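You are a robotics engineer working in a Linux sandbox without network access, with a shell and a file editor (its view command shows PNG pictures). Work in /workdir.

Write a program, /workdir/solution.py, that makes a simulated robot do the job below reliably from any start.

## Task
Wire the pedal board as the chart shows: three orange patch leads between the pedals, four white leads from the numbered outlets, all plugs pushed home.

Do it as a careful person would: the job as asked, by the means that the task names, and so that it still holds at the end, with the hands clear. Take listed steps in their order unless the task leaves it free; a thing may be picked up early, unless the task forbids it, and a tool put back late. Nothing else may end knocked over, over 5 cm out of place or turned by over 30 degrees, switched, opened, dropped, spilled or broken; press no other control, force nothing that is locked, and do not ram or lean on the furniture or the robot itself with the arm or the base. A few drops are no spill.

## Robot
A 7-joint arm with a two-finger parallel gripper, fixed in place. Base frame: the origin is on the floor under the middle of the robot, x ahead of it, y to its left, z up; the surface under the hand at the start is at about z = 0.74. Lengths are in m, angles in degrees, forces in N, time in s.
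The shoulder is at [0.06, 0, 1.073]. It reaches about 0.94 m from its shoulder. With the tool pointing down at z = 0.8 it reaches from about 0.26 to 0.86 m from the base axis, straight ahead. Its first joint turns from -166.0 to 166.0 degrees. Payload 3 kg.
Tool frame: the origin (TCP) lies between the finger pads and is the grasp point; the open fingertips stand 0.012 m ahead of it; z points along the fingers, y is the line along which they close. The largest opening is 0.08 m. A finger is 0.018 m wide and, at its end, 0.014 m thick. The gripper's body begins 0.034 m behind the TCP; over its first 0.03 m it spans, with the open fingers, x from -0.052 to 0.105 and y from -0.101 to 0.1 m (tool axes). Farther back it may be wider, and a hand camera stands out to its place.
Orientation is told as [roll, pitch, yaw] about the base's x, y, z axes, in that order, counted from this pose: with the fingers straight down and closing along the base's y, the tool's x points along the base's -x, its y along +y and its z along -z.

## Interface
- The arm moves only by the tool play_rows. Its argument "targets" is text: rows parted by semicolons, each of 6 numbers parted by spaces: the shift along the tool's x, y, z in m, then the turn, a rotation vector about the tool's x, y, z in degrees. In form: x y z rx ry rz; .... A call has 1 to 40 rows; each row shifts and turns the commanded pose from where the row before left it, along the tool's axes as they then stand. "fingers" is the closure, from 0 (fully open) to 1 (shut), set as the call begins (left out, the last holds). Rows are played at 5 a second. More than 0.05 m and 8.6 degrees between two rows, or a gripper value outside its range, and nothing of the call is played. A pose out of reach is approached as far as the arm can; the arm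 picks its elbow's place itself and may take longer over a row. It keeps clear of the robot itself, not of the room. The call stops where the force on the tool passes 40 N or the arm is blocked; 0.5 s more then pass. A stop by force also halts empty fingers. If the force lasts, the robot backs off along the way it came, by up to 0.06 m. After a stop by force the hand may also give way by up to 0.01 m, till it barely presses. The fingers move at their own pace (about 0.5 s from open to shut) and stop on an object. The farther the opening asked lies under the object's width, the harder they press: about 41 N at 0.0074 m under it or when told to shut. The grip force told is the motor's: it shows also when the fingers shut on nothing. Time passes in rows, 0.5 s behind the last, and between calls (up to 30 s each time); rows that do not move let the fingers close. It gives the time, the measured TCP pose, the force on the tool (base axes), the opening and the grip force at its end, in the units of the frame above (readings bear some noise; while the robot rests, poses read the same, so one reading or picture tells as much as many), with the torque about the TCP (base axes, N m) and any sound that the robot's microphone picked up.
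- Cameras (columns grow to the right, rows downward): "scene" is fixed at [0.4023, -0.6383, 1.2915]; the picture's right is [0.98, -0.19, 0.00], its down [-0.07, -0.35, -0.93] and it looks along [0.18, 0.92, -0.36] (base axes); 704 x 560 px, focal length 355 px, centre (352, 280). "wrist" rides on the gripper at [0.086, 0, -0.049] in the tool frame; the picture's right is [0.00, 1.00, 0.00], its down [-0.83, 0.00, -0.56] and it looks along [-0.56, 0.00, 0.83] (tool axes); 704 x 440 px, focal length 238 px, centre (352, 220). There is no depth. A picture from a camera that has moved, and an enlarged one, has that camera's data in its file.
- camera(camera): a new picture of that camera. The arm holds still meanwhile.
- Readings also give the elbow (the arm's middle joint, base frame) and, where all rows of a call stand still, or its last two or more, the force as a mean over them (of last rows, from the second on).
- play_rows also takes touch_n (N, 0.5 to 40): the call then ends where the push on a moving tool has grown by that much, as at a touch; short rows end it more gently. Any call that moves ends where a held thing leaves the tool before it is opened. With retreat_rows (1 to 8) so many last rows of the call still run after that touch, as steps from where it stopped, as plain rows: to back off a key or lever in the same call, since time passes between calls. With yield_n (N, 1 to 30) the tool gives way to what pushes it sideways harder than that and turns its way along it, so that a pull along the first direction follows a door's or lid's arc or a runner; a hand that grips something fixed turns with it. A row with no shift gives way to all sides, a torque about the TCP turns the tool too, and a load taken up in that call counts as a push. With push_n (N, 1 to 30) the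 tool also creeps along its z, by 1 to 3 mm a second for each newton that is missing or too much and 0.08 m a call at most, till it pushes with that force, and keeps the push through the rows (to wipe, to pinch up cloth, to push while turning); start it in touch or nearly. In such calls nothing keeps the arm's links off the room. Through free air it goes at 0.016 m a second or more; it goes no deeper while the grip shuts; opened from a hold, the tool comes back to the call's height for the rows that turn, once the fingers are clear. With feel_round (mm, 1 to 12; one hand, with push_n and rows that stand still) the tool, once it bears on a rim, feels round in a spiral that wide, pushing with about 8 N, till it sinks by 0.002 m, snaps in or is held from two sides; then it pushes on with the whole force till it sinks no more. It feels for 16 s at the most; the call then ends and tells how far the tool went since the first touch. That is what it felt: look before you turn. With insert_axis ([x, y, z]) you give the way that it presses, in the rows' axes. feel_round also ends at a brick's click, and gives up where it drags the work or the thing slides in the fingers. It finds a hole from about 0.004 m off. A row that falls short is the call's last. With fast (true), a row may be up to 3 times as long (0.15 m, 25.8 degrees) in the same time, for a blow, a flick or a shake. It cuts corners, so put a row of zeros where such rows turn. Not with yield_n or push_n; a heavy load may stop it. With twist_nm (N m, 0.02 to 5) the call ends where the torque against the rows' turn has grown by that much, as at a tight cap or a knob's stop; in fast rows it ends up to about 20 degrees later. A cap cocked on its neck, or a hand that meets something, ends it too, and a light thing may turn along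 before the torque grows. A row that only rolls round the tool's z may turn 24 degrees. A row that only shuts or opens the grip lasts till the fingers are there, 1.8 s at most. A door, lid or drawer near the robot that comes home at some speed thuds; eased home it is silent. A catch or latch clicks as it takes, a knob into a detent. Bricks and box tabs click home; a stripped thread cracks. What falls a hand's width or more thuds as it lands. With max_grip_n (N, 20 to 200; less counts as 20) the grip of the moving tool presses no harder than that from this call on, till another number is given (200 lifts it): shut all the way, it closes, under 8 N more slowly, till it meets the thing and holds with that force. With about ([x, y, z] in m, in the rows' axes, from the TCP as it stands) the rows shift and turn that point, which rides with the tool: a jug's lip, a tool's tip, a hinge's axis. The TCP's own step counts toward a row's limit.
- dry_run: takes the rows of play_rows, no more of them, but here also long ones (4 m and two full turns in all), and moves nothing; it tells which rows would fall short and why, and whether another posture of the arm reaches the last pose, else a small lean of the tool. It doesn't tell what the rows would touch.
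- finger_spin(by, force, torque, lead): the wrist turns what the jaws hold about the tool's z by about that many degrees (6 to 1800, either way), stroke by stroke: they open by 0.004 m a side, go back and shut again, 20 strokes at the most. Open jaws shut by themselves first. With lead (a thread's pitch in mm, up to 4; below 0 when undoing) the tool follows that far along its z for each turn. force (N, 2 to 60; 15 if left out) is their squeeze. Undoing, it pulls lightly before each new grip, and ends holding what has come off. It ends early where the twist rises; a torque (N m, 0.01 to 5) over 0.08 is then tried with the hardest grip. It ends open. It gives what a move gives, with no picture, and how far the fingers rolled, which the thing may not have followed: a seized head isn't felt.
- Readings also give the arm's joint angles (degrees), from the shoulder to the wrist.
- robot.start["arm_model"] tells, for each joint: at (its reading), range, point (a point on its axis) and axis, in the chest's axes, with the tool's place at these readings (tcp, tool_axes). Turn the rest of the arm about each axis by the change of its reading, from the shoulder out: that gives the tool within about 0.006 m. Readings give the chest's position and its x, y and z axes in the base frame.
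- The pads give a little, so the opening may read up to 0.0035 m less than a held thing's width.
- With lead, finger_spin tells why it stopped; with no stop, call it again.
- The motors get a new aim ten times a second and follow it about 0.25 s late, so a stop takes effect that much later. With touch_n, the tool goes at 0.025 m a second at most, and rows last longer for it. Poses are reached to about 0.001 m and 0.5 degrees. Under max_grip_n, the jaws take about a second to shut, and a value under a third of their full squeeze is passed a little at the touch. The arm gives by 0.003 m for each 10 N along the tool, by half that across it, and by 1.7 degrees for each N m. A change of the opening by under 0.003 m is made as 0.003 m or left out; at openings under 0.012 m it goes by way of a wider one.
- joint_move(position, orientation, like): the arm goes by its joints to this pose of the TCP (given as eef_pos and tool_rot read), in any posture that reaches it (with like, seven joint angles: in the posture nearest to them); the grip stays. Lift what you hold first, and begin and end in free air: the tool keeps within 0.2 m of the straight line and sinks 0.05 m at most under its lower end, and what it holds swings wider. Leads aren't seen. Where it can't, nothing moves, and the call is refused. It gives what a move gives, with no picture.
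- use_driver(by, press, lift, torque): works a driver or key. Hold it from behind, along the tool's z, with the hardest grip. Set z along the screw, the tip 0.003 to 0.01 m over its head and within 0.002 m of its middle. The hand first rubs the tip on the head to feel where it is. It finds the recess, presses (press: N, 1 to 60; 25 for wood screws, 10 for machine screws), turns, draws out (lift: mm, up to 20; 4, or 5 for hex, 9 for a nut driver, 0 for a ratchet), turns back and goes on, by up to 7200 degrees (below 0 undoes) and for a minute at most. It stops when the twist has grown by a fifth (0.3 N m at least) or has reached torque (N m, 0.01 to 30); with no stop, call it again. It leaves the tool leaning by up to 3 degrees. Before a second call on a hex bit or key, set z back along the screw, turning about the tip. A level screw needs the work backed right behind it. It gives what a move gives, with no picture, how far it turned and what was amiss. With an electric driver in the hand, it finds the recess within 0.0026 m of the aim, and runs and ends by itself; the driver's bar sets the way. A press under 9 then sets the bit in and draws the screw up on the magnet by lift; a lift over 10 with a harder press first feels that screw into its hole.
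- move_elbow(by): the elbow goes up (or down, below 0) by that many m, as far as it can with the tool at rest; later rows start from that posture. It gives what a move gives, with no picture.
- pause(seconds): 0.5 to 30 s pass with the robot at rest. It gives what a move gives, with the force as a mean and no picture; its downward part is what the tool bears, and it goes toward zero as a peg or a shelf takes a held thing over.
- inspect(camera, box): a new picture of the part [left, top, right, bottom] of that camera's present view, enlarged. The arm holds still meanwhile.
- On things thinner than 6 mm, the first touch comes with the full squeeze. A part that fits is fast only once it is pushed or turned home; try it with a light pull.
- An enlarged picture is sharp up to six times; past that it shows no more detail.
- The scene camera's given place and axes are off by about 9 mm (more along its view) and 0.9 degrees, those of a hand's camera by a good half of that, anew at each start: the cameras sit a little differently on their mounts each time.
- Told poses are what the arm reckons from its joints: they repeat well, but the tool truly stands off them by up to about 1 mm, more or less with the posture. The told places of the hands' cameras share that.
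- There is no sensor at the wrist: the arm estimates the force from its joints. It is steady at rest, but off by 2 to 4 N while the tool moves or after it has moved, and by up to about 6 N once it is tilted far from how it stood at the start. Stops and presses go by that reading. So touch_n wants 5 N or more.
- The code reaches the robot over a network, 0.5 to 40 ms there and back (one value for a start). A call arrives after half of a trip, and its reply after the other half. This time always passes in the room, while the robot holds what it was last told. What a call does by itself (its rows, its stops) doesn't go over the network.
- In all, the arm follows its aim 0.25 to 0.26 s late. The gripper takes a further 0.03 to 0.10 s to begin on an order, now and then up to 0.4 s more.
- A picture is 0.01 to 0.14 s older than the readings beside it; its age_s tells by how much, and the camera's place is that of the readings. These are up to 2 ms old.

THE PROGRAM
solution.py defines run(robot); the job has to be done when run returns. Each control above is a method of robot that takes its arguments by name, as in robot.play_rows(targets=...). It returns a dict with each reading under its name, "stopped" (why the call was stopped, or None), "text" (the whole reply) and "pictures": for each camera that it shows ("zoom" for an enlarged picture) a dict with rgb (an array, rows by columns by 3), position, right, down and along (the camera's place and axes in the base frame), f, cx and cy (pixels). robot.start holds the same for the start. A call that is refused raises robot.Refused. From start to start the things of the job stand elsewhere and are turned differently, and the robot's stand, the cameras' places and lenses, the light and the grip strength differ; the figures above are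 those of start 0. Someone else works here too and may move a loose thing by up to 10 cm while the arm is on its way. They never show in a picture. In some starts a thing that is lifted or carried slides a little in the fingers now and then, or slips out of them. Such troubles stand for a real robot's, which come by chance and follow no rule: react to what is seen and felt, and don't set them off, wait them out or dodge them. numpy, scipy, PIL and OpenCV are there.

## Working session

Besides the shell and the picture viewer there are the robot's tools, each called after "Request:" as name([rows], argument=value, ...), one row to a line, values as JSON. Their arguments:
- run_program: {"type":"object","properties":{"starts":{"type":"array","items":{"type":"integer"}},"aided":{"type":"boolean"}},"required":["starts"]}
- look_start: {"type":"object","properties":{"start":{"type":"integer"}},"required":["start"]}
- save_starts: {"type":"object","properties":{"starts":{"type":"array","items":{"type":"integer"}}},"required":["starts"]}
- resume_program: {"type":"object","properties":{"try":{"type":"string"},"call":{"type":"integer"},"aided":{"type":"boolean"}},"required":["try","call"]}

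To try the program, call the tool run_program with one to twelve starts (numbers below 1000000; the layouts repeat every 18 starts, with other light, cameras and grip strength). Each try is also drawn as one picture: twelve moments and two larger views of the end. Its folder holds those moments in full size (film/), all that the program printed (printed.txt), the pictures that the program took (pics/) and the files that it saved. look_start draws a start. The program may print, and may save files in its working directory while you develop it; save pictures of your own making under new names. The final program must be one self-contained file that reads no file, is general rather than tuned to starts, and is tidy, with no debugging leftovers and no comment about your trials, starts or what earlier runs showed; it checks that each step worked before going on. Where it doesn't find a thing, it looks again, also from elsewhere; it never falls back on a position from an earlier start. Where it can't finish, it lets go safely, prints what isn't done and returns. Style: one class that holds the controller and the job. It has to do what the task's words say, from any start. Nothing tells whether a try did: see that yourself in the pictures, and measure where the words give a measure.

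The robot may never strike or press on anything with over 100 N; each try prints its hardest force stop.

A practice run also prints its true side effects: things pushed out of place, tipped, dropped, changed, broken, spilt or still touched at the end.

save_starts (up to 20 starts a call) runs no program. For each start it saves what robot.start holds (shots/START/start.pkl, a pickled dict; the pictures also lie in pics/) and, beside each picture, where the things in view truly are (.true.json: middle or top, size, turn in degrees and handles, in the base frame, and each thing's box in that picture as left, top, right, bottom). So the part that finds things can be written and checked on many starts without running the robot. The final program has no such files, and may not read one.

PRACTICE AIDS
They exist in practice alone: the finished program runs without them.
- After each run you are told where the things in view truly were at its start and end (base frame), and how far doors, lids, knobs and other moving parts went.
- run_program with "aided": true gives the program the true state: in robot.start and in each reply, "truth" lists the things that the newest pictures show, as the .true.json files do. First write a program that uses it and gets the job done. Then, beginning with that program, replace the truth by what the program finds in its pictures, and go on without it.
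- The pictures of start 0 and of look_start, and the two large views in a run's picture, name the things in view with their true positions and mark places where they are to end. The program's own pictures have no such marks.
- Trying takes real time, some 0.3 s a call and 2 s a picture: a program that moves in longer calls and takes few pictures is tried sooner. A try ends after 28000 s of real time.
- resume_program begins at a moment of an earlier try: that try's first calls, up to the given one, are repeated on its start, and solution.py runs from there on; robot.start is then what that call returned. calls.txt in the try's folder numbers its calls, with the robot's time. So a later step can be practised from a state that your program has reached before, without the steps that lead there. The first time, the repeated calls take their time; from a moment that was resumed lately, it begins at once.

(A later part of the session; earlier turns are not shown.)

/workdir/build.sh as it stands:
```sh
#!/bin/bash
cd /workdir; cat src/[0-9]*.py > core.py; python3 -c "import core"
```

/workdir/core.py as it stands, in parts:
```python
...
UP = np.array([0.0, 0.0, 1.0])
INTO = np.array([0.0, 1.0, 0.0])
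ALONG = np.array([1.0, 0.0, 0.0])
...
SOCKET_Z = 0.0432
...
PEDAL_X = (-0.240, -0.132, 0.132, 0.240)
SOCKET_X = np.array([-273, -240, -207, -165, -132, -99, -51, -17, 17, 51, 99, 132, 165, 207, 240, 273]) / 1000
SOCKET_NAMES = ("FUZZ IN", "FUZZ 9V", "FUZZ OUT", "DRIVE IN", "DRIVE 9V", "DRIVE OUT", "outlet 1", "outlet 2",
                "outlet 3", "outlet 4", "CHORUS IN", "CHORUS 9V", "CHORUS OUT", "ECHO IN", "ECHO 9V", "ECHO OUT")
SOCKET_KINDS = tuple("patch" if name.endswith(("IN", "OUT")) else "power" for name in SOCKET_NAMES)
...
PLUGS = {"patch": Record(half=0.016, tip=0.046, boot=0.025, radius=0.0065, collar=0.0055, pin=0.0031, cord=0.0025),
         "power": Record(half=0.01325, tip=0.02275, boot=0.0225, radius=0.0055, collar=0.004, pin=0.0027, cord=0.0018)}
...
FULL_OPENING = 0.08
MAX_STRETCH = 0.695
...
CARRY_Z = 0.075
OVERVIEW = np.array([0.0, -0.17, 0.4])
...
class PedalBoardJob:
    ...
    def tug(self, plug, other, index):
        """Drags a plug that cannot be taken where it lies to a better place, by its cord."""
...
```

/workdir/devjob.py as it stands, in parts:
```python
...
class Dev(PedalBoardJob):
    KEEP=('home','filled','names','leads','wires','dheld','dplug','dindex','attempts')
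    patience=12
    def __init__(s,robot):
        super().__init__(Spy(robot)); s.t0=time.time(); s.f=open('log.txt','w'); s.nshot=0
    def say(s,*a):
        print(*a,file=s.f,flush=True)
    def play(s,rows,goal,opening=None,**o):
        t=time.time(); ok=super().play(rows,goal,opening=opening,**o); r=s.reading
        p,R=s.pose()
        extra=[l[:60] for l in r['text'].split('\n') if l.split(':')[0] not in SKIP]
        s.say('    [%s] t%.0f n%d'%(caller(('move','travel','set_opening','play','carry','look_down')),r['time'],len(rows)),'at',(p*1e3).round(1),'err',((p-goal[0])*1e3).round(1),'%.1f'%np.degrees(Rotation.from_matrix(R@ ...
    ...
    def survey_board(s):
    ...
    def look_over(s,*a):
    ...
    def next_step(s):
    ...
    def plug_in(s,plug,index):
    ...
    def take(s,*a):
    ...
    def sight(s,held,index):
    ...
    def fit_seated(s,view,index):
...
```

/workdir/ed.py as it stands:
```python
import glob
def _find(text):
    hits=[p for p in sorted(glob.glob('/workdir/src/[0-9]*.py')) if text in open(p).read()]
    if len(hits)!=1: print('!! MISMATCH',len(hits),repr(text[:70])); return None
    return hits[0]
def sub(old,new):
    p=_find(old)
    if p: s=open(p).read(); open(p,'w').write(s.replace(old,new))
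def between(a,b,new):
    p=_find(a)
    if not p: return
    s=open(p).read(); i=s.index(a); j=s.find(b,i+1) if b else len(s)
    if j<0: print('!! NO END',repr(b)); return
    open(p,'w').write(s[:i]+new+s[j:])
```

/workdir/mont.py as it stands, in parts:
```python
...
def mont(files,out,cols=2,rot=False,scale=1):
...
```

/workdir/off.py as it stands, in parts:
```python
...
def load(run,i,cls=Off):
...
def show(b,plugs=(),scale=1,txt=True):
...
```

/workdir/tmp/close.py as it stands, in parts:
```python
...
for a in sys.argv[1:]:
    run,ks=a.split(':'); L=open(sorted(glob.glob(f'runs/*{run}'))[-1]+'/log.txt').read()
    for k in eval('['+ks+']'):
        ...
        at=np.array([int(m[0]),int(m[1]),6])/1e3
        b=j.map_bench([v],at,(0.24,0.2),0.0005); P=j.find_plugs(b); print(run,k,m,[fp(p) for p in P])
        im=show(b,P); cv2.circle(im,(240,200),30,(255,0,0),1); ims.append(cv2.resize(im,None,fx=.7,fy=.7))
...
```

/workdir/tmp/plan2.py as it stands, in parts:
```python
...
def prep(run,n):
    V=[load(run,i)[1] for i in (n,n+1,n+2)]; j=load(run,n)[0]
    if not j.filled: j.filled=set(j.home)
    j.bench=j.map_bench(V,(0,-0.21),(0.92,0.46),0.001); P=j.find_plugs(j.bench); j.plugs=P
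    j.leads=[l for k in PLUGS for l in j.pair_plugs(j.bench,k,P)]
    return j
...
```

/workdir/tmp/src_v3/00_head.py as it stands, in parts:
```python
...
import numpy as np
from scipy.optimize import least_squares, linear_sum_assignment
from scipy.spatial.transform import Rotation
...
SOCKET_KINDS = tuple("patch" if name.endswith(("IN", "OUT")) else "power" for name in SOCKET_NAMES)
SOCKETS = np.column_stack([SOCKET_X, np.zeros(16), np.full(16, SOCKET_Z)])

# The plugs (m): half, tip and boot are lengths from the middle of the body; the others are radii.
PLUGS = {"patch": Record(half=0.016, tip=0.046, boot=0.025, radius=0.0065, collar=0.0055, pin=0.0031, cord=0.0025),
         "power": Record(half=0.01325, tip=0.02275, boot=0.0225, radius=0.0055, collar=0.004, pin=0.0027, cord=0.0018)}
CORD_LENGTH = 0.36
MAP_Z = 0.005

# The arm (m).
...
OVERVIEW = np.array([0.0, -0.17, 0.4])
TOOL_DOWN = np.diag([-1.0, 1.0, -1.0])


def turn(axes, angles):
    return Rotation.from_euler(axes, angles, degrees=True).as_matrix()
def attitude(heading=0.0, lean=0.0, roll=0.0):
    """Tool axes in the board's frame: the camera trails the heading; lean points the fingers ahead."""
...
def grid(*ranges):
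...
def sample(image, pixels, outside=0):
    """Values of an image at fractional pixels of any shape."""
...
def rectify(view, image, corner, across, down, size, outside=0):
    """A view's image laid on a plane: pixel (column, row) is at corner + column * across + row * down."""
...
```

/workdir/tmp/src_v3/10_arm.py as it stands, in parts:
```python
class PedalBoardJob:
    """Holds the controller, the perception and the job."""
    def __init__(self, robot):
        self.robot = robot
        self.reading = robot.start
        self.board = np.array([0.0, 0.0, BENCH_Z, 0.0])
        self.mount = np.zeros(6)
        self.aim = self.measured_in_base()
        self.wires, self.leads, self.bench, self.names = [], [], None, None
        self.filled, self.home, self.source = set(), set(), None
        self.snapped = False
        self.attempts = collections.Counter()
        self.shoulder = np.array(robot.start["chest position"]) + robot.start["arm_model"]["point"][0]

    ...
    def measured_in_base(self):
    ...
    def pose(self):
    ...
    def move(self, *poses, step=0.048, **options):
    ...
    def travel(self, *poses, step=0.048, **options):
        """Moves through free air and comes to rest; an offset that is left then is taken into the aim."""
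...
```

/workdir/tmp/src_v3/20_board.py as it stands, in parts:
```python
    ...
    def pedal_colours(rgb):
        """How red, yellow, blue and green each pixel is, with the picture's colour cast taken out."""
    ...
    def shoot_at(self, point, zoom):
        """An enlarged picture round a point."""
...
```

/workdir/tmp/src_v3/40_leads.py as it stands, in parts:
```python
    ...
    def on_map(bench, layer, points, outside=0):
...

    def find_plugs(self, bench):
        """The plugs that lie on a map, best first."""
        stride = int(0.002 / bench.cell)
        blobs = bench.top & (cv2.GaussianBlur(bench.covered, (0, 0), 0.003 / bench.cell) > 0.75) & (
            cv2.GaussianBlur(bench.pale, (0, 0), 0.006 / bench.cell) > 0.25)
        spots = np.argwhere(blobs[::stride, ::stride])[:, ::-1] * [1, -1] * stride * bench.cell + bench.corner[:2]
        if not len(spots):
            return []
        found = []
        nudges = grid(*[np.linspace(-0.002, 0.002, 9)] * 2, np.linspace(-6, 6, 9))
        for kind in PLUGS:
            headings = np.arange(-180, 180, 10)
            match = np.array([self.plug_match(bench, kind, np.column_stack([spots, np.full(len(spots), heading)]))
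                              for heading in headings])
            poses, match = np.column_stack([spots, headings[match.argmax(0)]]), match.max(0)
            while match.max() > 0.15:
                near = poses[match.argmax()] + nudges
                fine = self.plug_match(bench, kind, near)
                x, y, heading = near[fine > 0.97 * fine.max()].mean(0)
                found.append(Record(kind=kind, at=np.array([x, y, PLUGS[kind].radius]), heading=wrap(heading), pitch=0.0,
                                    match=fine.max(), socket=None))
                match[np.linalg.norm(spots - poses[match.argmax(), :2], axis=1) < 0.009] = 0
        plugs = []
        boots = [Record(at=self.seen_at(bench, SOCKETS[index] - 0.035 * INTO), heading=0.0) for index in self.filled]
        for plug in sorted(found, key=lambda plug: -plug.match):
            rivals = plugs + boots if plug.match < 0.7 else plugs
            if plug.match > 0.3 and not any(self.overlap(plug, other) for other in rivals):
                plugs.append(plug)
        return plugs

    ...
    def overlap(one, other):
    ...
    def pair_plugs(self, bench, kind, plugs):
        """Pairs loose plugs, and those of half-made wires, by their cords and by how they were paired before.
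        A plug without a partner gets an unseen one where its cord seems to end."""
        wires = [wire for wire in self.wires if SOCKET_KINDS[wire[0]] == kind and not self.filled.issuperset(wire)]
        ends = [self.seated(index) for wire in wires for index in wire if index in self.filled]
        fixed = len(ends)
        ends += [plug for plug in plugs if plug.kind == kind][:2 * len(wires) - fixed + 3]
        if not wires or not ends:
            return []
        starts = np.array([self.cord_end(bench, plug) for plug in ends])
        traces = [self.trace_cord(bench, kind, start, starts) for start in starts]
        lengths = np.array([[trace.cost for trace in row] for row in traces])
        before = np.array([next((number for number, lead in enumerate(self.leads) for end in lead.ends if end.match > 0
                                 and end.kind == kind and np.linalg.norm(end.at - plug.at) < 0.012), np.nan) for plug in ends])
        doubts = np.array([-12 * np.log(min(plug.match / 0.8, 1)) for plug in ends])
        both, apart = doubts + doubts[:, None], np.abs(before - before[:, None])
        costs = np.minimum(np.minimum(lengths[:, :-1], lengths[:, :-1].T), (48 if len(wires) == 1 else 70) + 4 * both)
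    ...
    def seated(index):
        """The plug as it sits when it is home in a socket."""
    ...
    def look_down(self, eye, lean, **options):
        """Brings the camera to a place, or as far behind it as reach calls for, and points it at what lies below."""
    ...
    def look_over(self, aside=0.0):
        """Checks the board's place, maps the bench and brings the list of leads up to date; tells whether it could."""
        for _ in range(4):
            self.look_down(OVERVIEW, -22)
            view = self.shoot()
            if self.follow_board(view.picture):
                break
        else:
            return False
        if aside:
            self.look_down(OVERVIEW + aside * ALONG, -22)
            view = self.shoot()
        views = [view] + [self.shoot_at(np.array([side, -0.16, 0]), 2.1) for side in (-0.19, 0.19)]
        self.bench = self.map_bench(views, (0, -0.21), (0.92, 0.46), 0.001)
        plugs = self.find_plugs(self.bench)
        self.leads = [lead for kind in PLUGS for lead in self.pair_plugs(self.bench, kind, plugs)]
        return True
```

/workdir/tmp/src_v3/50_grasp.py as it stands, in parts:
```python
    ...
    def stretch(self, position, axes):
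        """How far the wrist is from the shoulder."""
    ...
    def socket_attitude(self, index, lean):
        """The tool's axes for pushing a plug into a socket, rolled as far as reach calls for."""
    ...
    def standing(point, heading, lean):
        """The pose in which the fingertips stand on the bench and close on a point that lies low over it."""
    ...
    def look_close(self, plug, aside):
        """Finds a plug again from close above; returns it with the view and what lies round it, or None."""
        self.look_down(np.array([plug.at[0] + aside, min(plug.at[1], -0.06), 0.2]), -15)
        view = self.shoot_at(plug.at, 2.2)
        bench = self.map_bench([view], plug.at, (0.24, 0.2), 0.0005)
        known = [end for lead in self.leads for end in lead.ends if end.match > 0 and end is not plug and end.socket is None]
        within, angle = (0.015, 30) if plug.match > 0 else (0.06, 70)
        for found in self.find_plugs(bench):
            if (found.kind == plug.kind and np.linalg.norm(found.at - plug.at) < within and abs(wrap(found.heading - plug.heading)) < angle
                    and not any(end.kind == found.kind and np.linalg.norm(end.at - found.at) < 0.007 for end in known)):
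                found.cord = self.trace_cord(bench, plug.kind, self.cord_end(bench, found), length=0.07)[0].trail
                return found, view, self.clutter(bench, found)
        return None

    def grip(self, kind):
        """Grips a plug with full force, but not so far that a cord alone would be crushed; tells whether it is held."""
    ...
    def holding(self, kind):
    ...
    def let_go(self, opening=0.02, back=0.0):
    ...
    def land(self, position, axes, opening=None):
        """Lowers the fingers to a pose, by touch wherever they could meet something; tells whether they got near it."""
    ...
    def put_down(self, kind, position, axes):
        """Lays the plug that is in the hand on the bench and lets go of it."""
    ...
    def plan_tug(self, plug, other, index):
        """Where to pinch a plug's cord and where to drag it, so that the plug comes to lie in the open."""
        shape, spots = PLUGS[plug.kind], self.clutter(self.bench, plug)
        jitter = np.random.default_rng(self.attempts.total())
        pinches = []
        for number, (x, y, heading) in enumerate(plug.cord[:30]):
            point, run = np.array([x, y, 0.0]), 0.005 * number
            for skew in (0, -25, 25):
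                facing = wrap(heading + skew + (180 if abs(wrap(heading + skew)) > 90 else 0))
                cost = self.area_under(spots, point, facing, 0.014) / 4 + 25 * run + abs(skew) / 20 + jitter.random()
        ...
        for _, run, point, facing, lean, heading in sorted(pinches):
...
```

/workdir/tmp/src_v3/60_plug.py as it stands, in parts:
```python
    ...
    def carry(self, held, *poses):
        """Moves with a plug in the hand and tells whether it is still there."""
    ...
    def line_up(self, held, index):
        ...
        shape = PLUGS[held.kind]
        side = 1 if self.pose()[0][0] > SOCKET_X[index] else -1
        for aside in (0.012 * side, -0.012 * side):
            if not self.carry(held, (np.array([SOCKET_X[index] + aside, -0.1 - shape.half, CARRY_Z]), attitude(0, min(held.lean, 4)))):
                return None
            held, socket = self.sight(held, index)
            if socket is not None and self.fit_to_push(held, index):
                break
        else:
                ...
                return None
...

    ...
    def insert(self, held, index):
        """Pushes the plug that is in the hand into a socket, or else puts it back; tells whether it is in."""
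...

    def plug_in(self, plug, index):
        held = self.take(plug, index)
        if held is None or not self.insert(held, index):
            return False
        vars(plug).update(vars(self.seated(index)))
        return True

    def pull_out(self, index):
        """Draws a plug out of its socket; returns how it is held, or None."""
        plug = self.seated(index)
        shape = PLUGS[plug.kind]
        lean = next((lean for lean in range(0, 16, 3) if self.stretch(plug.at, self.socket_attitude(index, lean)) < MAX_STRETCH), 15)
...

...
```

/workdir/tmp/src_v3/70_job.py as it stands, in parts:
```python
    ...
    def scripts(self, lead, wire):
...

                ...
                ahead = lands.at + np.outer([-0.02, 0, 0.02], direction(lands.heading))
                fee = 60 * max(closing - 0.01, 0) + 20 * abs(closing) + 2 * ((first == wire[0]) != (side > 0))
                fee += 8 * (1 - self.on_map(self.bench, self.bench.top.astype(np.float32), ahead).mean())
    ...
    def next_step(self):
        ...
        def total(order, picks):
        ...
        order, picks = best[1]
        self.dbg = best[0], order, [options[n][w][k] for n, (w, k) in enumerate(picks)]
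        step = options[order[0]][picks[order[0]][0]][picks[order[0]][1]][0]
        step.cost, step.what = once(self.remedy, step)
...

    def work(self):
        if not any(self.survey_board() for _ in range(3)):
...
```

View /workdir/tmp/a.png

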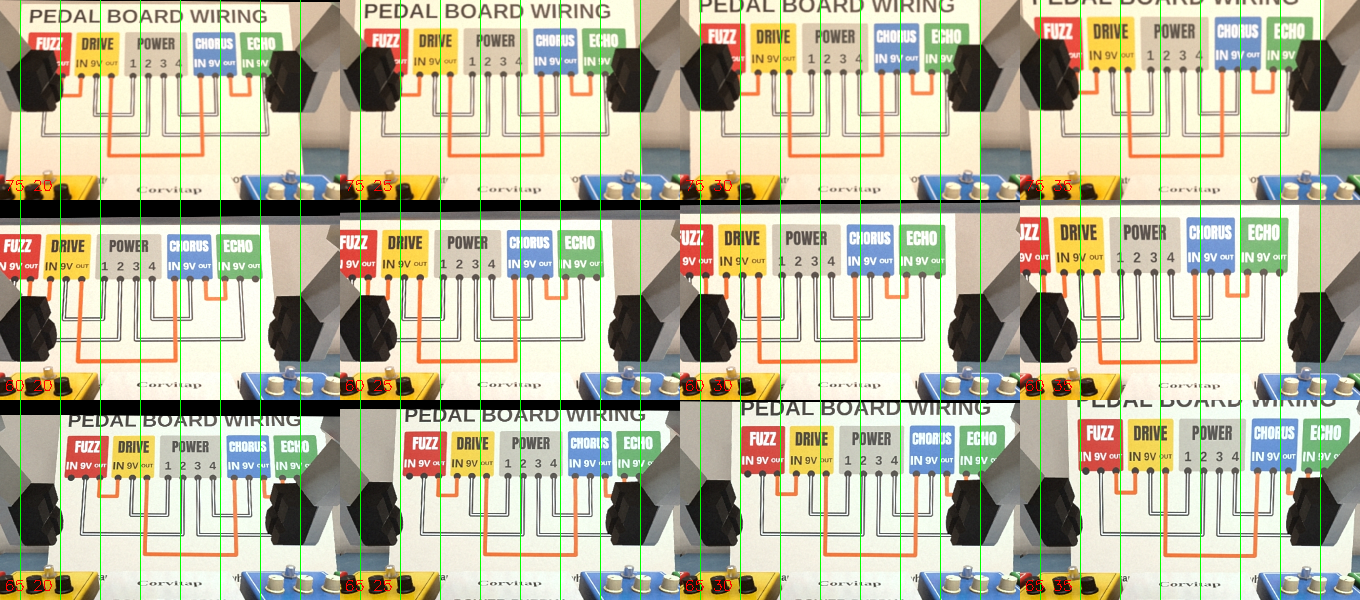

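```bash
cd /workdir && cat > src/25_chart.py <<'E'

    # ------------------------------------------------------------------ reading the chart

    def chart_dots(self, sheet):
        """The pixels of the sockets' dots on the rectified chart, from its four coloured boxes; None if they don't show."""
        candidates = []
        for colour in cv2.split(self.pedal_colours(sheet[:2 * len(sheet) // 3])):
            mask = cv2.morphologyEx((colour > 0.3).astype(np.uint8), cv2.MORPH_OPEN, np.ones((3, 3)))
            boxes = cv2.connectedComponentsWithStats(mask)[2][1:]
            candidates.append([(left + width / 2, top + height) for left, top, width, height, area in boxes
                               if area > 3000 and width < 180 and height < 180])
        for feet in itertools.product(*candidates):
            run, middle = np.polyfit(PEDAL_X, feet, 1)
            if run[0] > 700 and np.abs(middle + np.outer(PEDAL_X, run) - feet).max() < 7:
                return middle + np.outer(SOCKET_X, run)
        return None

    def chart_wires(self, view):
        """The pairs of sockets that the chart's lines join; None unless they make three patch and four power wires."""
        cell, down = 0.0005, turn("x", -CHART_TILT) @ -UP
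        sheet = rectify(view, view.rgb, CHART_AT - 0.28 * ALONG - 0.2 * down, cell * ALONG, cell * down, (1120, 560))
        dots = self.chart_dots(sheet)
        if dots is None:
            return None
        image = np.log(cv2.GaussianBlur(sheet, (0, 0), 1).astype(np.float32) + 8)
        red, _, blue = cv2.split(cv2.morphologyEx(image, cv2.MORPH_BLACKHAT, np.ones((25, 25))))
        orange = (blue - red > 0.45).astype(np.uint8)
        outlined = (red > 0.2) & ~cv2.dilate(orange, np.ones((5, 5))).astype(bool)
        wires = []
        for kind, count, ink in (("patch", 3, orange), ("power", 4, outlined.astype(np.uint8))):
            ink, corners = cv2.dilate(ink, np.ones((15, 15))), {}
            for index in range(16):
                drop = dots[index] + np.outer(np.arange(8, 320), [0, 1])
                depth = np.argmin(np.convolve(sample(ink, drop), np.ones(10))[9:])
                if SOCKET_KINDS[index] == kind and depth > 25:
                    corners[index] = drop[min(depth, len(drop) - 1) - 11]
            joined = [(one, other) for one, other in itertools.combinations(corners, 2)
                      if abs(corners[one][1] - dots[one, 1] - corners[other][1] + dots[other, 1]) < 16
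                      and sample(ink, np.linspace(corners[one], corners[other], 100)).mean() > 0.9]
            if len(joined) != count or len(set(np.ravel(joined))) != 2 * count:
                return None
            wires += joined
        return wires

    def read_chart(self):
        """Reads the wires off the chart, from one place after another until two readings agree."""
        readings = []
        for x, y, z in ((0, -0.05, 0.33), (0.04, -0.03, 0.3), (-0.04, -0.03, 0.3), (0, 0, 0.36), (0, -0.1, 0.27)):
            self.travel((np.array([x, y, z]), attitude(0, 38)), opening=0.02)
            wires = self.chart_wires(self.shoot_at(CHART_AT + [0, 0.02, 0.04], 1.8))
            if wires is not None and wires in readings:
                self.wires = wires
                return True
            readings.append(wires)
        self.wires = next(filter(None, readings), [])
        return bool(self.wires)
E
python3 - <<'E'
from ed import *
sub("SOCKETS = np.column_stack([SOCKET_X, np.zeros(16), np.full(16, SOCKET_Z)])\n","SOCKETS = np.column_stack([SOCKET_X, np.zeros(16), np.full(16, SOCKET_Z)])\nCHART_AT = np.array([0.0, 0.17, 0.1])\nCHART_TILT = 25\n")
sub("from scipy.optimize import least_squares, linear_sum_assignment","from scipy.optimize import least_squares")
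sub("TOOL_DOWN = np.diag([-1.0, 1.0, -1.0])\n","TOOL_DOWN = np.diag([-1.0, 1.0, -1.0])\n\nMAX_SETBACKS = 30\n")
sub("        self.attempts = collections.Counter()\n","        self.attempts, self.setbacks = collections.Counter(), 0\n")
# kinds
sub('''    def find_plugs(self, bench):
        """The plugs that lie on a map, best first."""''','''    def find_plugs(self, bench, kinds):
        """The plugs of some kinds that lie on a map, best first."""''')
sub('''        for kind in PLUGS:
            headings = np.arange(-180, 180, 10)''','''        for kind in kinds:
            headings = np.arange(-180, 180, 10)''')
sub('''            rivals = plugs + boots if plug.match < 0.7 else plugs
            if plug.match > 0.3 and not any(self.overlap(plug, other) for other in rivals):
                plugs.append(plug)
        return plugs''','''            rivals = [other for other in plugs if self.overlap(plug, other)]
            if any(other.kind == plug.kind for other in rivals) or (
                    plug.match < 0.7 and any(self.overlap(plug, boot) for boot in boots)):
                continue
            plug.match *= 0.7 if rivals else 1
            if plug.match > 0.3:
                plugs.append(plug)
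        return sorted(plugs, key=lambda plug: -plug.match)''')
sub('''        plugs = self.find_plugs(self.bench)
        self.leads = [lead for kind in PLUGS for lead in self.pair_plugs(self.bench, kind, plugs)]''','''        kinds = sorted({SOCKET_KINDS[wire[0]] for wire in self.wires if not self.filled.issuperset(wire)})
        plugs = self.find_plugs(self.bench, kinds)
        self.leads = [lead for kind in kinds for lead in self.pair_plugs(self.bench, kind, plugs)]''')
sub("        if not wires or not ends:\n","        if not ends:\n")
sub('''        for found in self.find_plugs(bench):
            if (found.kind == plug.kind and np.linalg.norm''','''        for found in self.find_plugs(bench, [plug.kind]):
            if (np.linalg.norm''')
sub("np.random.default_rng(self.attempts.total())","np.random.default_rng(self.setbacks)")
# sighting
between("        side = 1 if self.pose()[0][0] > SOCKET_X[index] else -1\n","            held, socket = self.sight(held, index)\n",'''        side = 1 if self.pose()[0][0] > SOCKET_X[index] else -1
        for aside, back in ((0.012 * side, 0.1), (-0.012 * side, 0.115)):
            if not self.carry(held, (np.array([SOCKET_X[index] + aside, -back - shape.half, CARRY_Z]), attitude())):
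                return None
''')
sub("fee = 60 * max(closing - 0.01, 0)","fee = 130 * max(closing - 0.01, 0)")
sub("        self.dbg = best[0], order, [options[n][w][k] for n, (w, k) in enumerate(picks)]\n","")
between("    def plug_in(self, plug, index):","    def pull_out(self, index):",'''    def plug_in(self, plug, index):
        """Takes a plug from the bench and pushes it into a socket; tells whether it is in."""
        held = self.take(plug, index)
        slipped = held is not None and not self.holding(held.kind)
        if held is not None and self.insert(held, index):
            vars(plug).update(vars(self.seated(index)))
            return True
        self.attempts["take", index] += not slipped
        return False

''')
between("    def pull_out(self, index):","",'''    def bare_place(self, index):
        """A bare place on the bench, well behind a socket."""
        places = grid(np.arange(-0.3, 0.301, 0.01), np.arange(-0.22, -0.15, 0.01), [0])
        under = self.on_map(self.bench, np.maximum(self.bench.covered, ~self.bench.top),
                            places[:, None] + grid(np.linspace(-0.03, 0.03, 15), np.linspace(-0.03, 0.04, 15), [0]), 1)
        wish = np.array([1.2 * SOCKET_X[index], -0.2, 0])
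        return places[np.argmin(under.mean(1) + np.linalg.norm(places - wish, axis=1))]

    def pull_out(self, index, out=0.0):
        """Draws a plug that stands out by that much out of its socket; returns how it is held, or None."""
        plug = self.seated(index)
        shape = PLUGS[plug.kind]
        lean = next((lean for lean in range(0, 16, 3) if self.stretch(plug.at, self.socket_attitude(index, lean)) < MAX_STRETCH), 15)
        axes = self.socket_attitude(index, lean)
        held = Record(kind=plug.kind, at=np.array([0, 0, 0.006]), lean=lean)
        position = plug.at - out * INTO - axes @ held.at
        self.travel((position + 0.1 * UP, axes), (position + 0.06 * UP, axes), opening=2 * shape.radius + 0.006)
        if self.land(position, axes) and self.grip(plug.kind):
            for back in (0.004, 0.008, 0.012, shape.tip - shape.half + 0.02):
                self.move((position - back * INTO, axes), touch_n=38)
        if not self.holding(plug.kind):
            self.let_go()
            return None
        self.filled.discard(index)
        self.home.discard(index)
        self.source = self.standing(self.bare_place(index), 0, lean)
        return held

    def lay_back(self, index):
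        """Pulls a plug out and lays it down farther back, which draws its lead away from the board."""
        held = self.pull_out(index)
        if held is not None:
            self.put_down(held.kind, *self.source)

    def stands_out(self, indices):
        """How far the plugs in some neighbouring sockets stand out, with None for each that isn't there.
        Those that don't look home get a second and a third look."""
        outs, middle = dict.fromkeys(indices), SOCKET_X[indices].mean()
        for aside, back in ((0, 0.04), (0.025, 0.03), (-0.025, 0.05)):
            doubtful = [index for index, out in outs.items() if out is None or out > SEATED_WITHIN]
            if doubtful:
                self.travel((np.array([middle + aside, -back, 0.13]), attitude()), opening=FULL_OPENING)
                view = self.shoot_at(np.array([middle, -0.02, SOCKET_Z]), 2.2)
                for index in doubtful:
                    seen = [out for out in (outs[index], self.fit_seated(view, index)) if out is not None]
                    outs[index] = min(seen, default=None)
        return outs

    def check_seats(self, indices):
        """Looks at the plugs in some sockets and puts those in anew that aren't home; tells whether all were."""
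        faults = {}
        for group in np.array_split(np.arange(16), 4):
            group = [index for index in group if index in indices]
            if group:
                faults.update({index: out for index, out in self.stands_out(group).items()
                               if out is None or out > SEATED_WITHIN or index not in self.home})
        for index, out in faults.items():
            self.home.discard(index)
            if out is None:
                self.filled.discard(index)
                continue
            held = self.pull_out(index, max(out, 0))
            if held is not None:
                self.insert(held, index)
        return not faults
''')
sub("CORD_LENGTH = 0.36\n","CORD_LENGTH = 0.36\nSEATED_WITHIN = 0.0025\n")
between("    def work(self):","",'''    def do_step(self, step):
        """Carries out a step and tells whether a plug went in."""
        if step.what == "take":
            return self.plug_in(step.plug, step.index)
        if step.what == "tug":
            self.tug(step.plug, step.other, step.index)
        else:
            self.lay_back(step.other.socket)
        self.attempts[step.what, step.index] += 1
        self.attempts["take", step.index] = min(self.attempts["take", step.index], 1)
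        return False

    def wire_board(self):
        """Makes all wires; returns what stood in the way, or None once every plug has been seen to be home."""
        if not any(self.survey_board() for _ in range(3)):
            return "the pedal board was not found"
        if not self.read_chart():
            return "the chart could not be read"
        while self.setbacks < MAX_SETBACKS:
            if not self.look_over((0, 0.12, -0.12)[self.setbacks % 3]):
                return "the pedal board was lost from view"
            if len(self.filled) == 2 * len(self.wires):
                if self.check_seats(self.filled):
                    return None
            else:
                step = self.next_step()
                if step is not None and self.do_step(step):
                    if step.index in self.home or self.check_seats({step.index}):
                        continue
            self.setbacks += 1
        return "too many attempts failed"

    def withdraw(self):
        """Lays down what the hand may still hold and takes the open hand clear of the board."""
        kind = next((kind for kind in PLUGS if self.holding(kind)), None)
        if kind is not None and self.source is not None and self.pose()[0][2] > 0.06:
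            self.put_down(kind, *self.source)
        else:
            self.let_go()
        if self.names is not None:
            self.look_down(OVERVIEW, -22, opening=FULL_OPENING)

    def run(self):
        try:
            trouble = self.wire_board()
        except self.robot.Refused as refusal:
            trouble = f"the robot refused a move ({refusal})"
            self.aim = self.measured_in_base()
        self.withdraw()
        if trouble is None:
            print(f"Done: {len(self.wires)} leads are wired as the chart shows and all their plugs are home.")
            return
        print(f"Not done: {trouble}.")
        for wire in self.wires:
            if not self.home.issuperset(wire):
                print("Not wired: " + " to ".join(SOCKET_NAMES[index] for index in wire))


def run(robot):
    PedalBoardJob(robot).run()
''')
E
./build.sh
sed -i 's/j.find_plugs(j.bench)/j.find_plugs(j.bench,list(PLUGS))/' tmp/plan2.py; sed -i 's/j.find_plugs(b)/j.find_plugs(b,list(PLUGS))/' tmp/close.py
cat > solution.py <<'E'
import sys; sys.path.insert(0,'/workdir')
from devjob import *
def run(robot):
    j=Dev(robot); j.survey_board(); print(j.read_chart(),j.wires)
E
python3 - <<'E'
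s=open('/workdir/devjob.py').read()
s+='''    def chart_wires(s,view):
        r=super().chart_wires(view); s.say('CHART s%d'%(s.nshot-1),r); return r
    def check_seats(s,idx):
        s.say('SEATS s%d'%s.nshot,sorted(idx)); r=super().check_seats(idx); s.say('CHECKED',r); return r
    def run(s):
        super().run(); s.say('DONE',len(s.home),s.setbacks,dict(+s.attempts)); print(len(s.home),s.setbacks)
'''
s=s.replace("    patience=12\n","").replace("'attempts')","'attempts','setbacks')")
open('/workdir/devjob.py','w').write(s)
E
```

```text
(no output)
```

Request:
run_program(starts=[76,78])

```text
start 76: the program ran to its end; ended at 26 s after 26 calls; force stops 0; side effects: none; picture: runs/012_start76/film.png
truly, at the start (base frame, m): power lead middle [0.087, 0.551, 0.742]; power plug middle [0.136, 0.654, 0.745], turned 144.0 degrees; power plug middle [0.17, 0.629, 0.745], turned 144.0 degrees; patch lead middle [0.128, 0.453, 0.743]; patch plug middle [0.189, 0.56, 0.746], turned 141.0 degrees; patch plug middle [0.221, 0.534, 0.746], turned 141.0 degrees; power lead middle [0.163, 0.376, 0.742]; power plug middle [0.221, 0.475, 0.745], turned 139.0 degrees; power plug middle [0.252, 0.447, 0.745], turned 139.0 degrees; patch lead middle [0.262, 0.361, 0.744]; patch plug middle [0.324, 0.468, 0.746], turned 141.0 degrees; patch plug middle [0.356, 0.441, 0.746], turned 142.0 degrees; power lead middle [0.229, 0.292, 0.743]; power plug middle [0.32, 0.358, 0.746], turned 115.0 degrees; power plug middle [0.339, 0.324, 0.745], turned 117.0 degrees; patch lead middle [0.355, 0.249, 0.743]
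truly, at the end (base frame, m): power lead middle [0.087, 0.551, 0.742]; power plug middle [0.136, 0.654, 0.745], turned 144.0 degrees; power plug middle [0.17, 0.629, 0.745], turned 144.0 degrees; patch lead middle [0.128, 0.453, 0.743]; patch plug middle [0.189, 0.56, 0.746], turned 141.0 degrees; patch plug middle [0.221, 0.534, 0.746], turned 141.0 degrees; power lead middle [0.163, 0.376, 0.742]; power plug middle [0.221, 0.475, 0.745], turned 139.0 degrees; power plug middle [0.252, 0.447, 0.745], turned 139.0 degrees; patch lead middle [0.262, 0.361, 0.744]; patch plug middle [0.324, 0.468, 0.746], turned 141.0 degrees; patch plug middle [0.356, 0.441, 0.746], turned 142.0 degrees; power lead middle [0.229, 0.292, 0.743]; power plug middle [0.32, 0.358, 0.746], turned 115.0 degrees; power plug middle [0.339, 0.324, 0.745], turned 117.0 degrees; patch lead middle [0.355, 0.249, 0.743]
False []

start 78: the program ran to its end; ended at 27 s after 26 calls; force stops 0; side effects: none; picture: runs/012_start78/film.png
truly, at the start (base frame, m): power lead middle [0.087, 0.583, 0.742]; power plug middle [0.106, 0.695, 0.745], turned 157.0 degrees; power plug middle [0.145, 0.68, 0.745], turned 156.0 degrees; patch lead middle [0.123, 0.578, 0.746]; patch plug middle [0.204, 0.672, 0.746], turned 131.0 degrees; patch plug middle [0.229, 0.64, 0.746], turned 129.0 degrees; power lead middle [0.242, 0.526, 0.742]; power plug middle [0.277, 0.635, 0.745], turned 151.0 degrees; power plug middle [0.314, 0.615, 0.745], turned 151.0 degrees; patch lead middle [0.238, 0.454, 0.745]; patch plug middle [0.322, 0.544, 0.747], turned 131.0 degrees; patch plug middle [0.345, 0.513, 0.746], turned 127.0 degrees; power lead middle [0.302, 0.384, 0.742]; power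 plug middle [0.368, 0.476, 0.745], turned 134.0 degrees; power plug middle [0.397, 0.446, 0.745], turned 134.0 degrees; patch lead middle [0.396, 0.265, 0.743]
truly, at the end (base frame, m): power lead middle [0.087, 0.583, 0.742]; power plug middle [0.106, 0.695, 0.745], turned 157.0 degrees; power plug middle [0.145, 0.68, 0.745], turned 156.0 degrees; patch lead middle [0.123, 0.578, 0.746]; patch plug middle [0.204, 0.672, 0.746], turned 131.0 degrees; patch plug middle [0.229, 0.64, 0.746], turned 129.0 degrees; power lead middle [0.242, 0.526, 0.742]; power plug middle [0.277, 0.635, 0.745], turned 151.0 degrees; power plug middle [0.314, 0.615, 0.745], turned 151.0 degrees; patch lead middle [0.238, 0.454, 0.745]; patch plug middle [0.322, 0.544, 0.747], turned 131.0 degrees; patch plug middle [0.345, 0.513, 0.746], turned 127.0 degrees; power lead middle [0.302, 0.384, 0.742]; power plug middle [0.368, 0.476, 0.745], turned 134.0 degrees; power plug middle [0.397, 0.446, 0.745], turned 134.0 degrees; power plug middle [0.515, 0.425, 0.745], turned 120.0 degrees
False []
```

```bash
cd /workdir && grep CHART runs/012_*/log.txt; cat > tmp/chart.py <<'E'
import sys,re; sys.path.insert(0,'/workdir')
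from off import *
ims=[]
for d in sorted(glob.glob('runs/'+sys.argv[1])):
  for n in re.findall(r'CHART s(\d+)',open(d+'/log.txt').read()):
    run=d[5:]; j,v=load(run,int(n))
    cell, down = 0.0005, turn("x", -CHART_TILT) @ -UP
    sheet = rectify(v, v.rgb, CHART_AT - 0.28 * ALONG - 0.2 * down, cell * ALONG, cell * down, (1120, 560))
    dots=j.chart_dots(sheet); print(run,n,dots is not None,j.chart_wires(v))
    if dots is not None:
        for p in dots: cv2.circle(sheet,tuple(p.round().astype(int).tolist()),5,(0,255,0),-1)
    cv2.putText(sheet,run[9:]+' '+n,(4,540),0,1.5,(255,0,0),3); ims.append(cv2.resize(sheet,None,fx=.31,fy=.31,interpolation=cv2.INTER_AREA))
mont(ims,'tmp/a.png',4)
E
python3 tmp/chart.py '012*'
```

```text
runs/012_start76/log.txt:CHART s6 None
runs/012_start76/log.txt:CHART s7 None
runs/012_start76/log.txt:CHART s8 None
runs/012_start76/log.txt:CHART s9 None
runs/012_start76/log.txt:CHART s10 None
runs/012_start78/log.txt:CHART s6 None
runs/012_start78/log.txt:CHART s7 None
runs/012_start78/log.txt:CHART s8 None
runs/012_start78/log.txt:CHART s9 None
runs/012_start78/log.txt:CHART s10 None
012_start76 6 True None
012_start76 7 True None
012_start76 8 True None
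012_start76 9 True None
012_start76 10 True None
012_start78 6 True None
012_start78 7 True None
012_start78 8 True None
012_start78 9 True None
012_start78 10 True None
```

View /workdir/tmp/a.png

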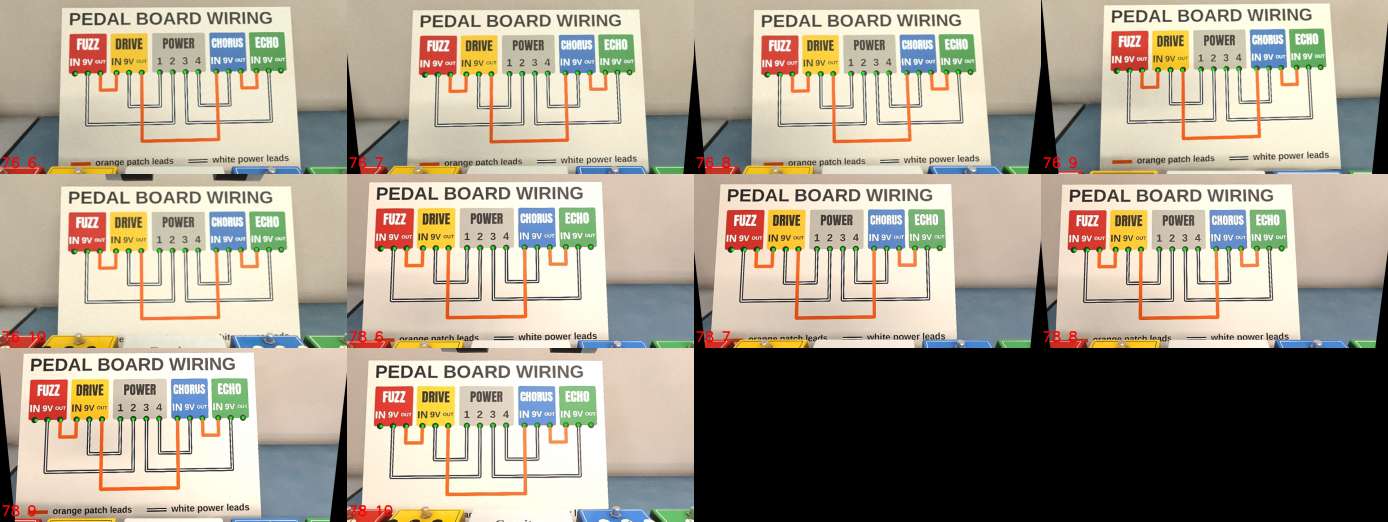

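```bash
cd /workdir && cat > tmp/t.py <<'E'
import sys,re; sys.path.insert(0,'/workdir')
from off import *
ims=[]
for run,n in (('012_start76',6),('012_start78',9)):
    j,v=load(run,n)
    cell, down = 0.0005, turn("x", -CHART_TILT) @ -UP
    sheet = rectify(v, v.rgb, CHART_AT - 0.28 * ALONG - 0.2 * down, cell * ALONG, cell * down, (1120, 560))
    dots=j.chart_dots(sheet)
    image = np.log(cv2.GaussianBlur(sheet, (0, 0), 1).astype(np.float32) + 8)
    red, _, blue = cv2.split(cv2.morphologyEx(image, cv2.MORPH_BLACKHAT, np.ones((25, 25))))
    orange = (blue - red > 0.45).astype(np.uint8)
    outlined = (red > 0.2) & ~cv2.dilate(orange, np.ones((5, 5))).astype(bool)
    im=np.dstack([orange*255,outlined*255,outlined*0]).astype(np.uint8)
    for p in dots: cv2.line(im,tuple(p.round().astype(int).tolist()),tuple((p+[0,320]).round().astype(int).tolist()),(80,80,255),1)
    ims.append(cv2.resize(im,None,fx=.62,fy=.62,interpolation=cv2.INTER_AREA))
mont(ims,'tmp/a.png',2)
E
python3 tmp/t.py
```

```text
(no output)
```

View /workdir/tmp/a.png

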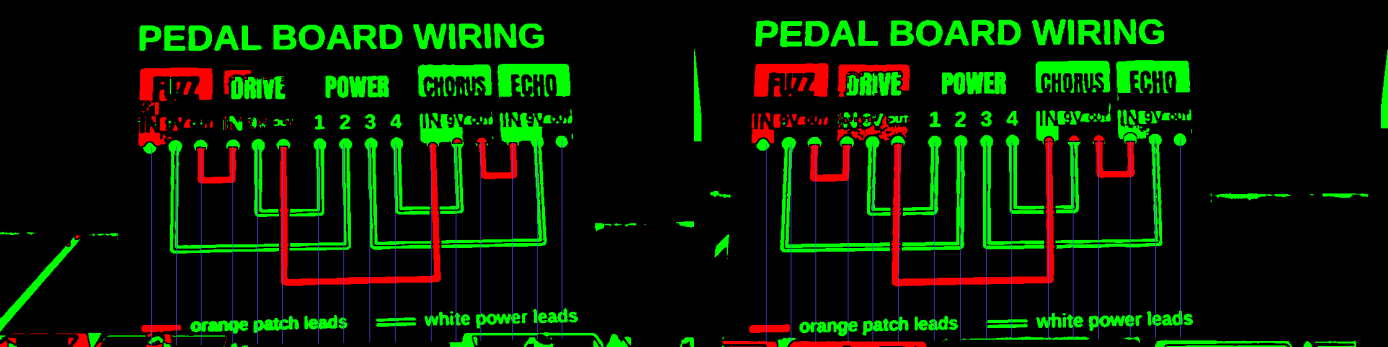

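```bash
cd /workdir && python3 - <<'E'
from ed import *
between("        orange = (blue - red > 0.45).astype(np.uint8)\n","            if len(joined) != count",'''        orange = (blue - red > 0.45).astype(np.uint8)
        outlined = (red > 0.2).astype(np.uint8) & ~cv2.dilate(orange, np.ones((5, 5)))
        orange, outlined = (cv2.dilate(ink, np.ones((15, 15))) for ink in (orange, outlined))
        wires = []
        for kind, count, ink in (("patch", 3, orange), ("power", 4, outlined)):
            corners = {}
            for index in range(16):
                drop = dots[index] + np.outer(np.arange(8, 320), [0, 1])
                depth = np.argmin(np.convolve(sample(ink, drop), np.ones(10))[9:])
                if SOCKET_KINDS[index] == kind and depth > 25:
                    corners[index] = drop[depth - 13]
            joined = [(one, other) for one, other in itertools.combinations(corners, 2)
                      if abs(corners[one][1] - dots[one, 1] - corners[other][1] + dots[other, 1]) < 16
                      and sample(orange | outlined, np.linspace(corners[one], corners[other], 300))[10:-10].all()]
''')
sub("cv2.dilate(ink, np.ones((15, 15))) for ink","cv2.dilate(ink, np.ones((15, 13))) for ink")
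E
./build.sh; python3 tmp/chart.py '012*'
```

```text
012_start76 6 True [(2, 3), (5, 10), (12, 13), (1, 7), (4, 6), (8, 14), (9, 11)]
012_start76 7 True [(2, 3), (5, 10), (12, 13), (1, 7), (4, 6), (8, 14), (9, 11)]
012_start76 8 True None
012_start76 9 True [(2, 3), (5, 10), (12, 13), (1, 7), (4, 6), (8, 14), (9, 11)]
012_start76 10 True [(2, 3), (5, 10), (12, 13), (1, 7), (4, 6), (8, 14), (9, 11)]
012_start78 6 True [(2, 3), (5, 10), (12, 13), (1, 7), (4, 6), (8, 14), (9, 11)]
012_start78 7 True [(2, 3), (5, 10), (12, 13), (1, 7), (4, 6), (8, 14), (9, 11)]
012_start78 8 True [(2, 3), (5, 10), (12, 13), (1, 7), (4, 6), (8, 14), (9, 11)]
012_start78 9 True [(2, 3), (5, 10), (12, 13), (1, 7), (4, 6), (8, 14), (9, 11)]
012_start78 10 True [(2, 3), (5, 10), (12, 13), (1, 7), (4, 6), (8, 14), (9, 11)]
```

```bash
cd /workdir && python3 - <<'E'
from ed import *
between("            for index in range(16):\n                drop = dots","            joined = [",'''            for index in range(16):
                drops = dots[index] + np.arange(8, 320)[:, None] * grid(np.linspace(-0.06, 0.06, 9), [1])[:, None]
                depths = np.array([np.convolve(line, np.ones(10))[9:].argmin() for line in sample(ink, drops)])
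                if SOCKET_KINDS[index] == kind and depths.max() > 25:
                    corners[index] = drops[depths > depths.max() - 5, depths.max() - 14].mean(0)
''')
E
./build.sh; python3 tmp/chart.py '012*' | cut -c1-100; cp core.py solution.py; python3 - <<'E'
import ast,sys
src=open('/workdir/core.py').read()
print(len(src.splitlines()), max(len(l) for l in src.splitlines()))
E
python3 -m pyflakes core.py 2>&1 | head
```

```text
012_start76 6 True [(2, 3), (5, 10), (12, 13), (1, 7), (4, 6), (8, 14), (9, 11)]
012_start76 7 True [(2, 3), (5, 10), (12, 13), (1, 7), (4, 6), (8, 14), (9, 11)]
012_start76 8 True [(2, 3), (5, 10), (12, 13), (1, 7), (4, 6), (8, 14), (9, 11)]
012_start76 9 True [(2, 3), (5, 10), (12, 13), (1, 7), (4, 6), (8, 14), (9, 11)]
012_start76 10 True [(2, 3), (5, 10), (12, 13), (1, 7), (4, 6), (8, 14), (9, 11)]
012_start78 6 True [(2, 3), (5, 10), (12, 13), (1, 7), (4, 6), (8, 14), (9, 11)]
012_start78 7 True [(2, 3), (5, 10), (12, 13), (1, 7), (4, 6), (8, 14), (9, 11)]
012_start78 8 True [(2, 3), (5, 10), (12, 13), (1, 7), (4, 6), (8, 14), (9, 11)]
012_start78 9 True [(2, 3), (5, 10), (12, 13), (1, 7), (4, 6), (8, 14), (9, 11)]
012_start78 10 True [(2, 3), (5, 10), (12, 13), (1, 7), (4, 6), (8, 14), (9, 11)]
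1496 134
python3.13: No module named pyflakes
```

Request:
run_program(starts=[77])

```text
start 77: the program ran to its end; ended at 234 s after 256 calls; force stops 0; side effects: none; picture: runs/013_start77/film.png
truly, at the start (base frame, m): power lead middle [0.106, 0.61, 0.742]; power plug middle [0.192, 0.685, 0.745], turned 120.0 degrees; power plug middle [0.214, 0.649, 0.745], turned 120.0 degrees; patch lead middle [0.201, 0.569, 0.743]; patch plug middle [0.28, 0.664, 0.746], turned 130.0 degrees; patch plug middle [0.307, 0.632, 0.746], turned 130.0 degrees; power lead middle [0.298, 0.534, 0.742]; power plug middle [0.36, 0.63, 0.745], turned 136.0 degrees; power plug middle [0.39, 0.601, 0.745], turned 136.0 degrees; patch lead middle [0.313, 0.447, 0.743]; patch plug middle [0.386, 0.547, 0.746], turned 134.0 degrees; patch plug middle [0.415, 0.517, 0.746], turned 134.0 degrees; power lead middle [0.538, 0.33, 0.744]; power plug middle [0.545, 0.441, 0.745], turned 161.0 degrees; power plug middle [0.589, 0.435, 0.745], turned 164.0 degrees; patch lead middle [0.345, 0.328, 0.743]
truly, at the end (base frame, m): power lead middle [0.106, 0.61, 0.742]; power plug middle [0.192, 0.685, 0.745], turned 120.0 degrees; power plug middle [0.214, 0.649, 0.745], turned 120.0 degrees; patch lead middle [0.201, 0.569, 0.743]; patch plug middle [0.28, 0.664, 0.746], turned 130.0 degrees; patch plug middle [0.307, 0.632, 0.746], turned 130.0 degrees; power lead middle [0.296, 0.533, 0.742]; power plug middle [0.36, 0.63, 0.745], turned 136.0 degrees; power plug middle [0.385, 0.599, 0.745], turned 139.0 degrees; patch lead middle [0.314, 0.447, 0.744]; patch plug middle [0.386, 0.547, 0.746], turned 135.0 degrees; patch plug middle [0.415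, 0.517, 0.747], turned 135.0 degrees; power lead middle [0.362, 0.515, 0.769]; power plug middle [0.42, 0.537, 0.786], turned 117.0 degrees; power plug middle [0.456, 0.465, 0.787], turned 118.0 degrees; patch lead middle [0.345, 0.328, 0.743]
Not done: too many attempts failed.
Not wired: FUZZ OUT to DRIVE IN
Not wired: DRIVE OUT to CHORUS IN
Not wired: CHORUS OUT to ECHO IN
Not wired: FUZZ 9V to outlet 2
Not wired: DRIVE 9V to outlet 1
Not wired: outlet 3 to ECHO 9V
```

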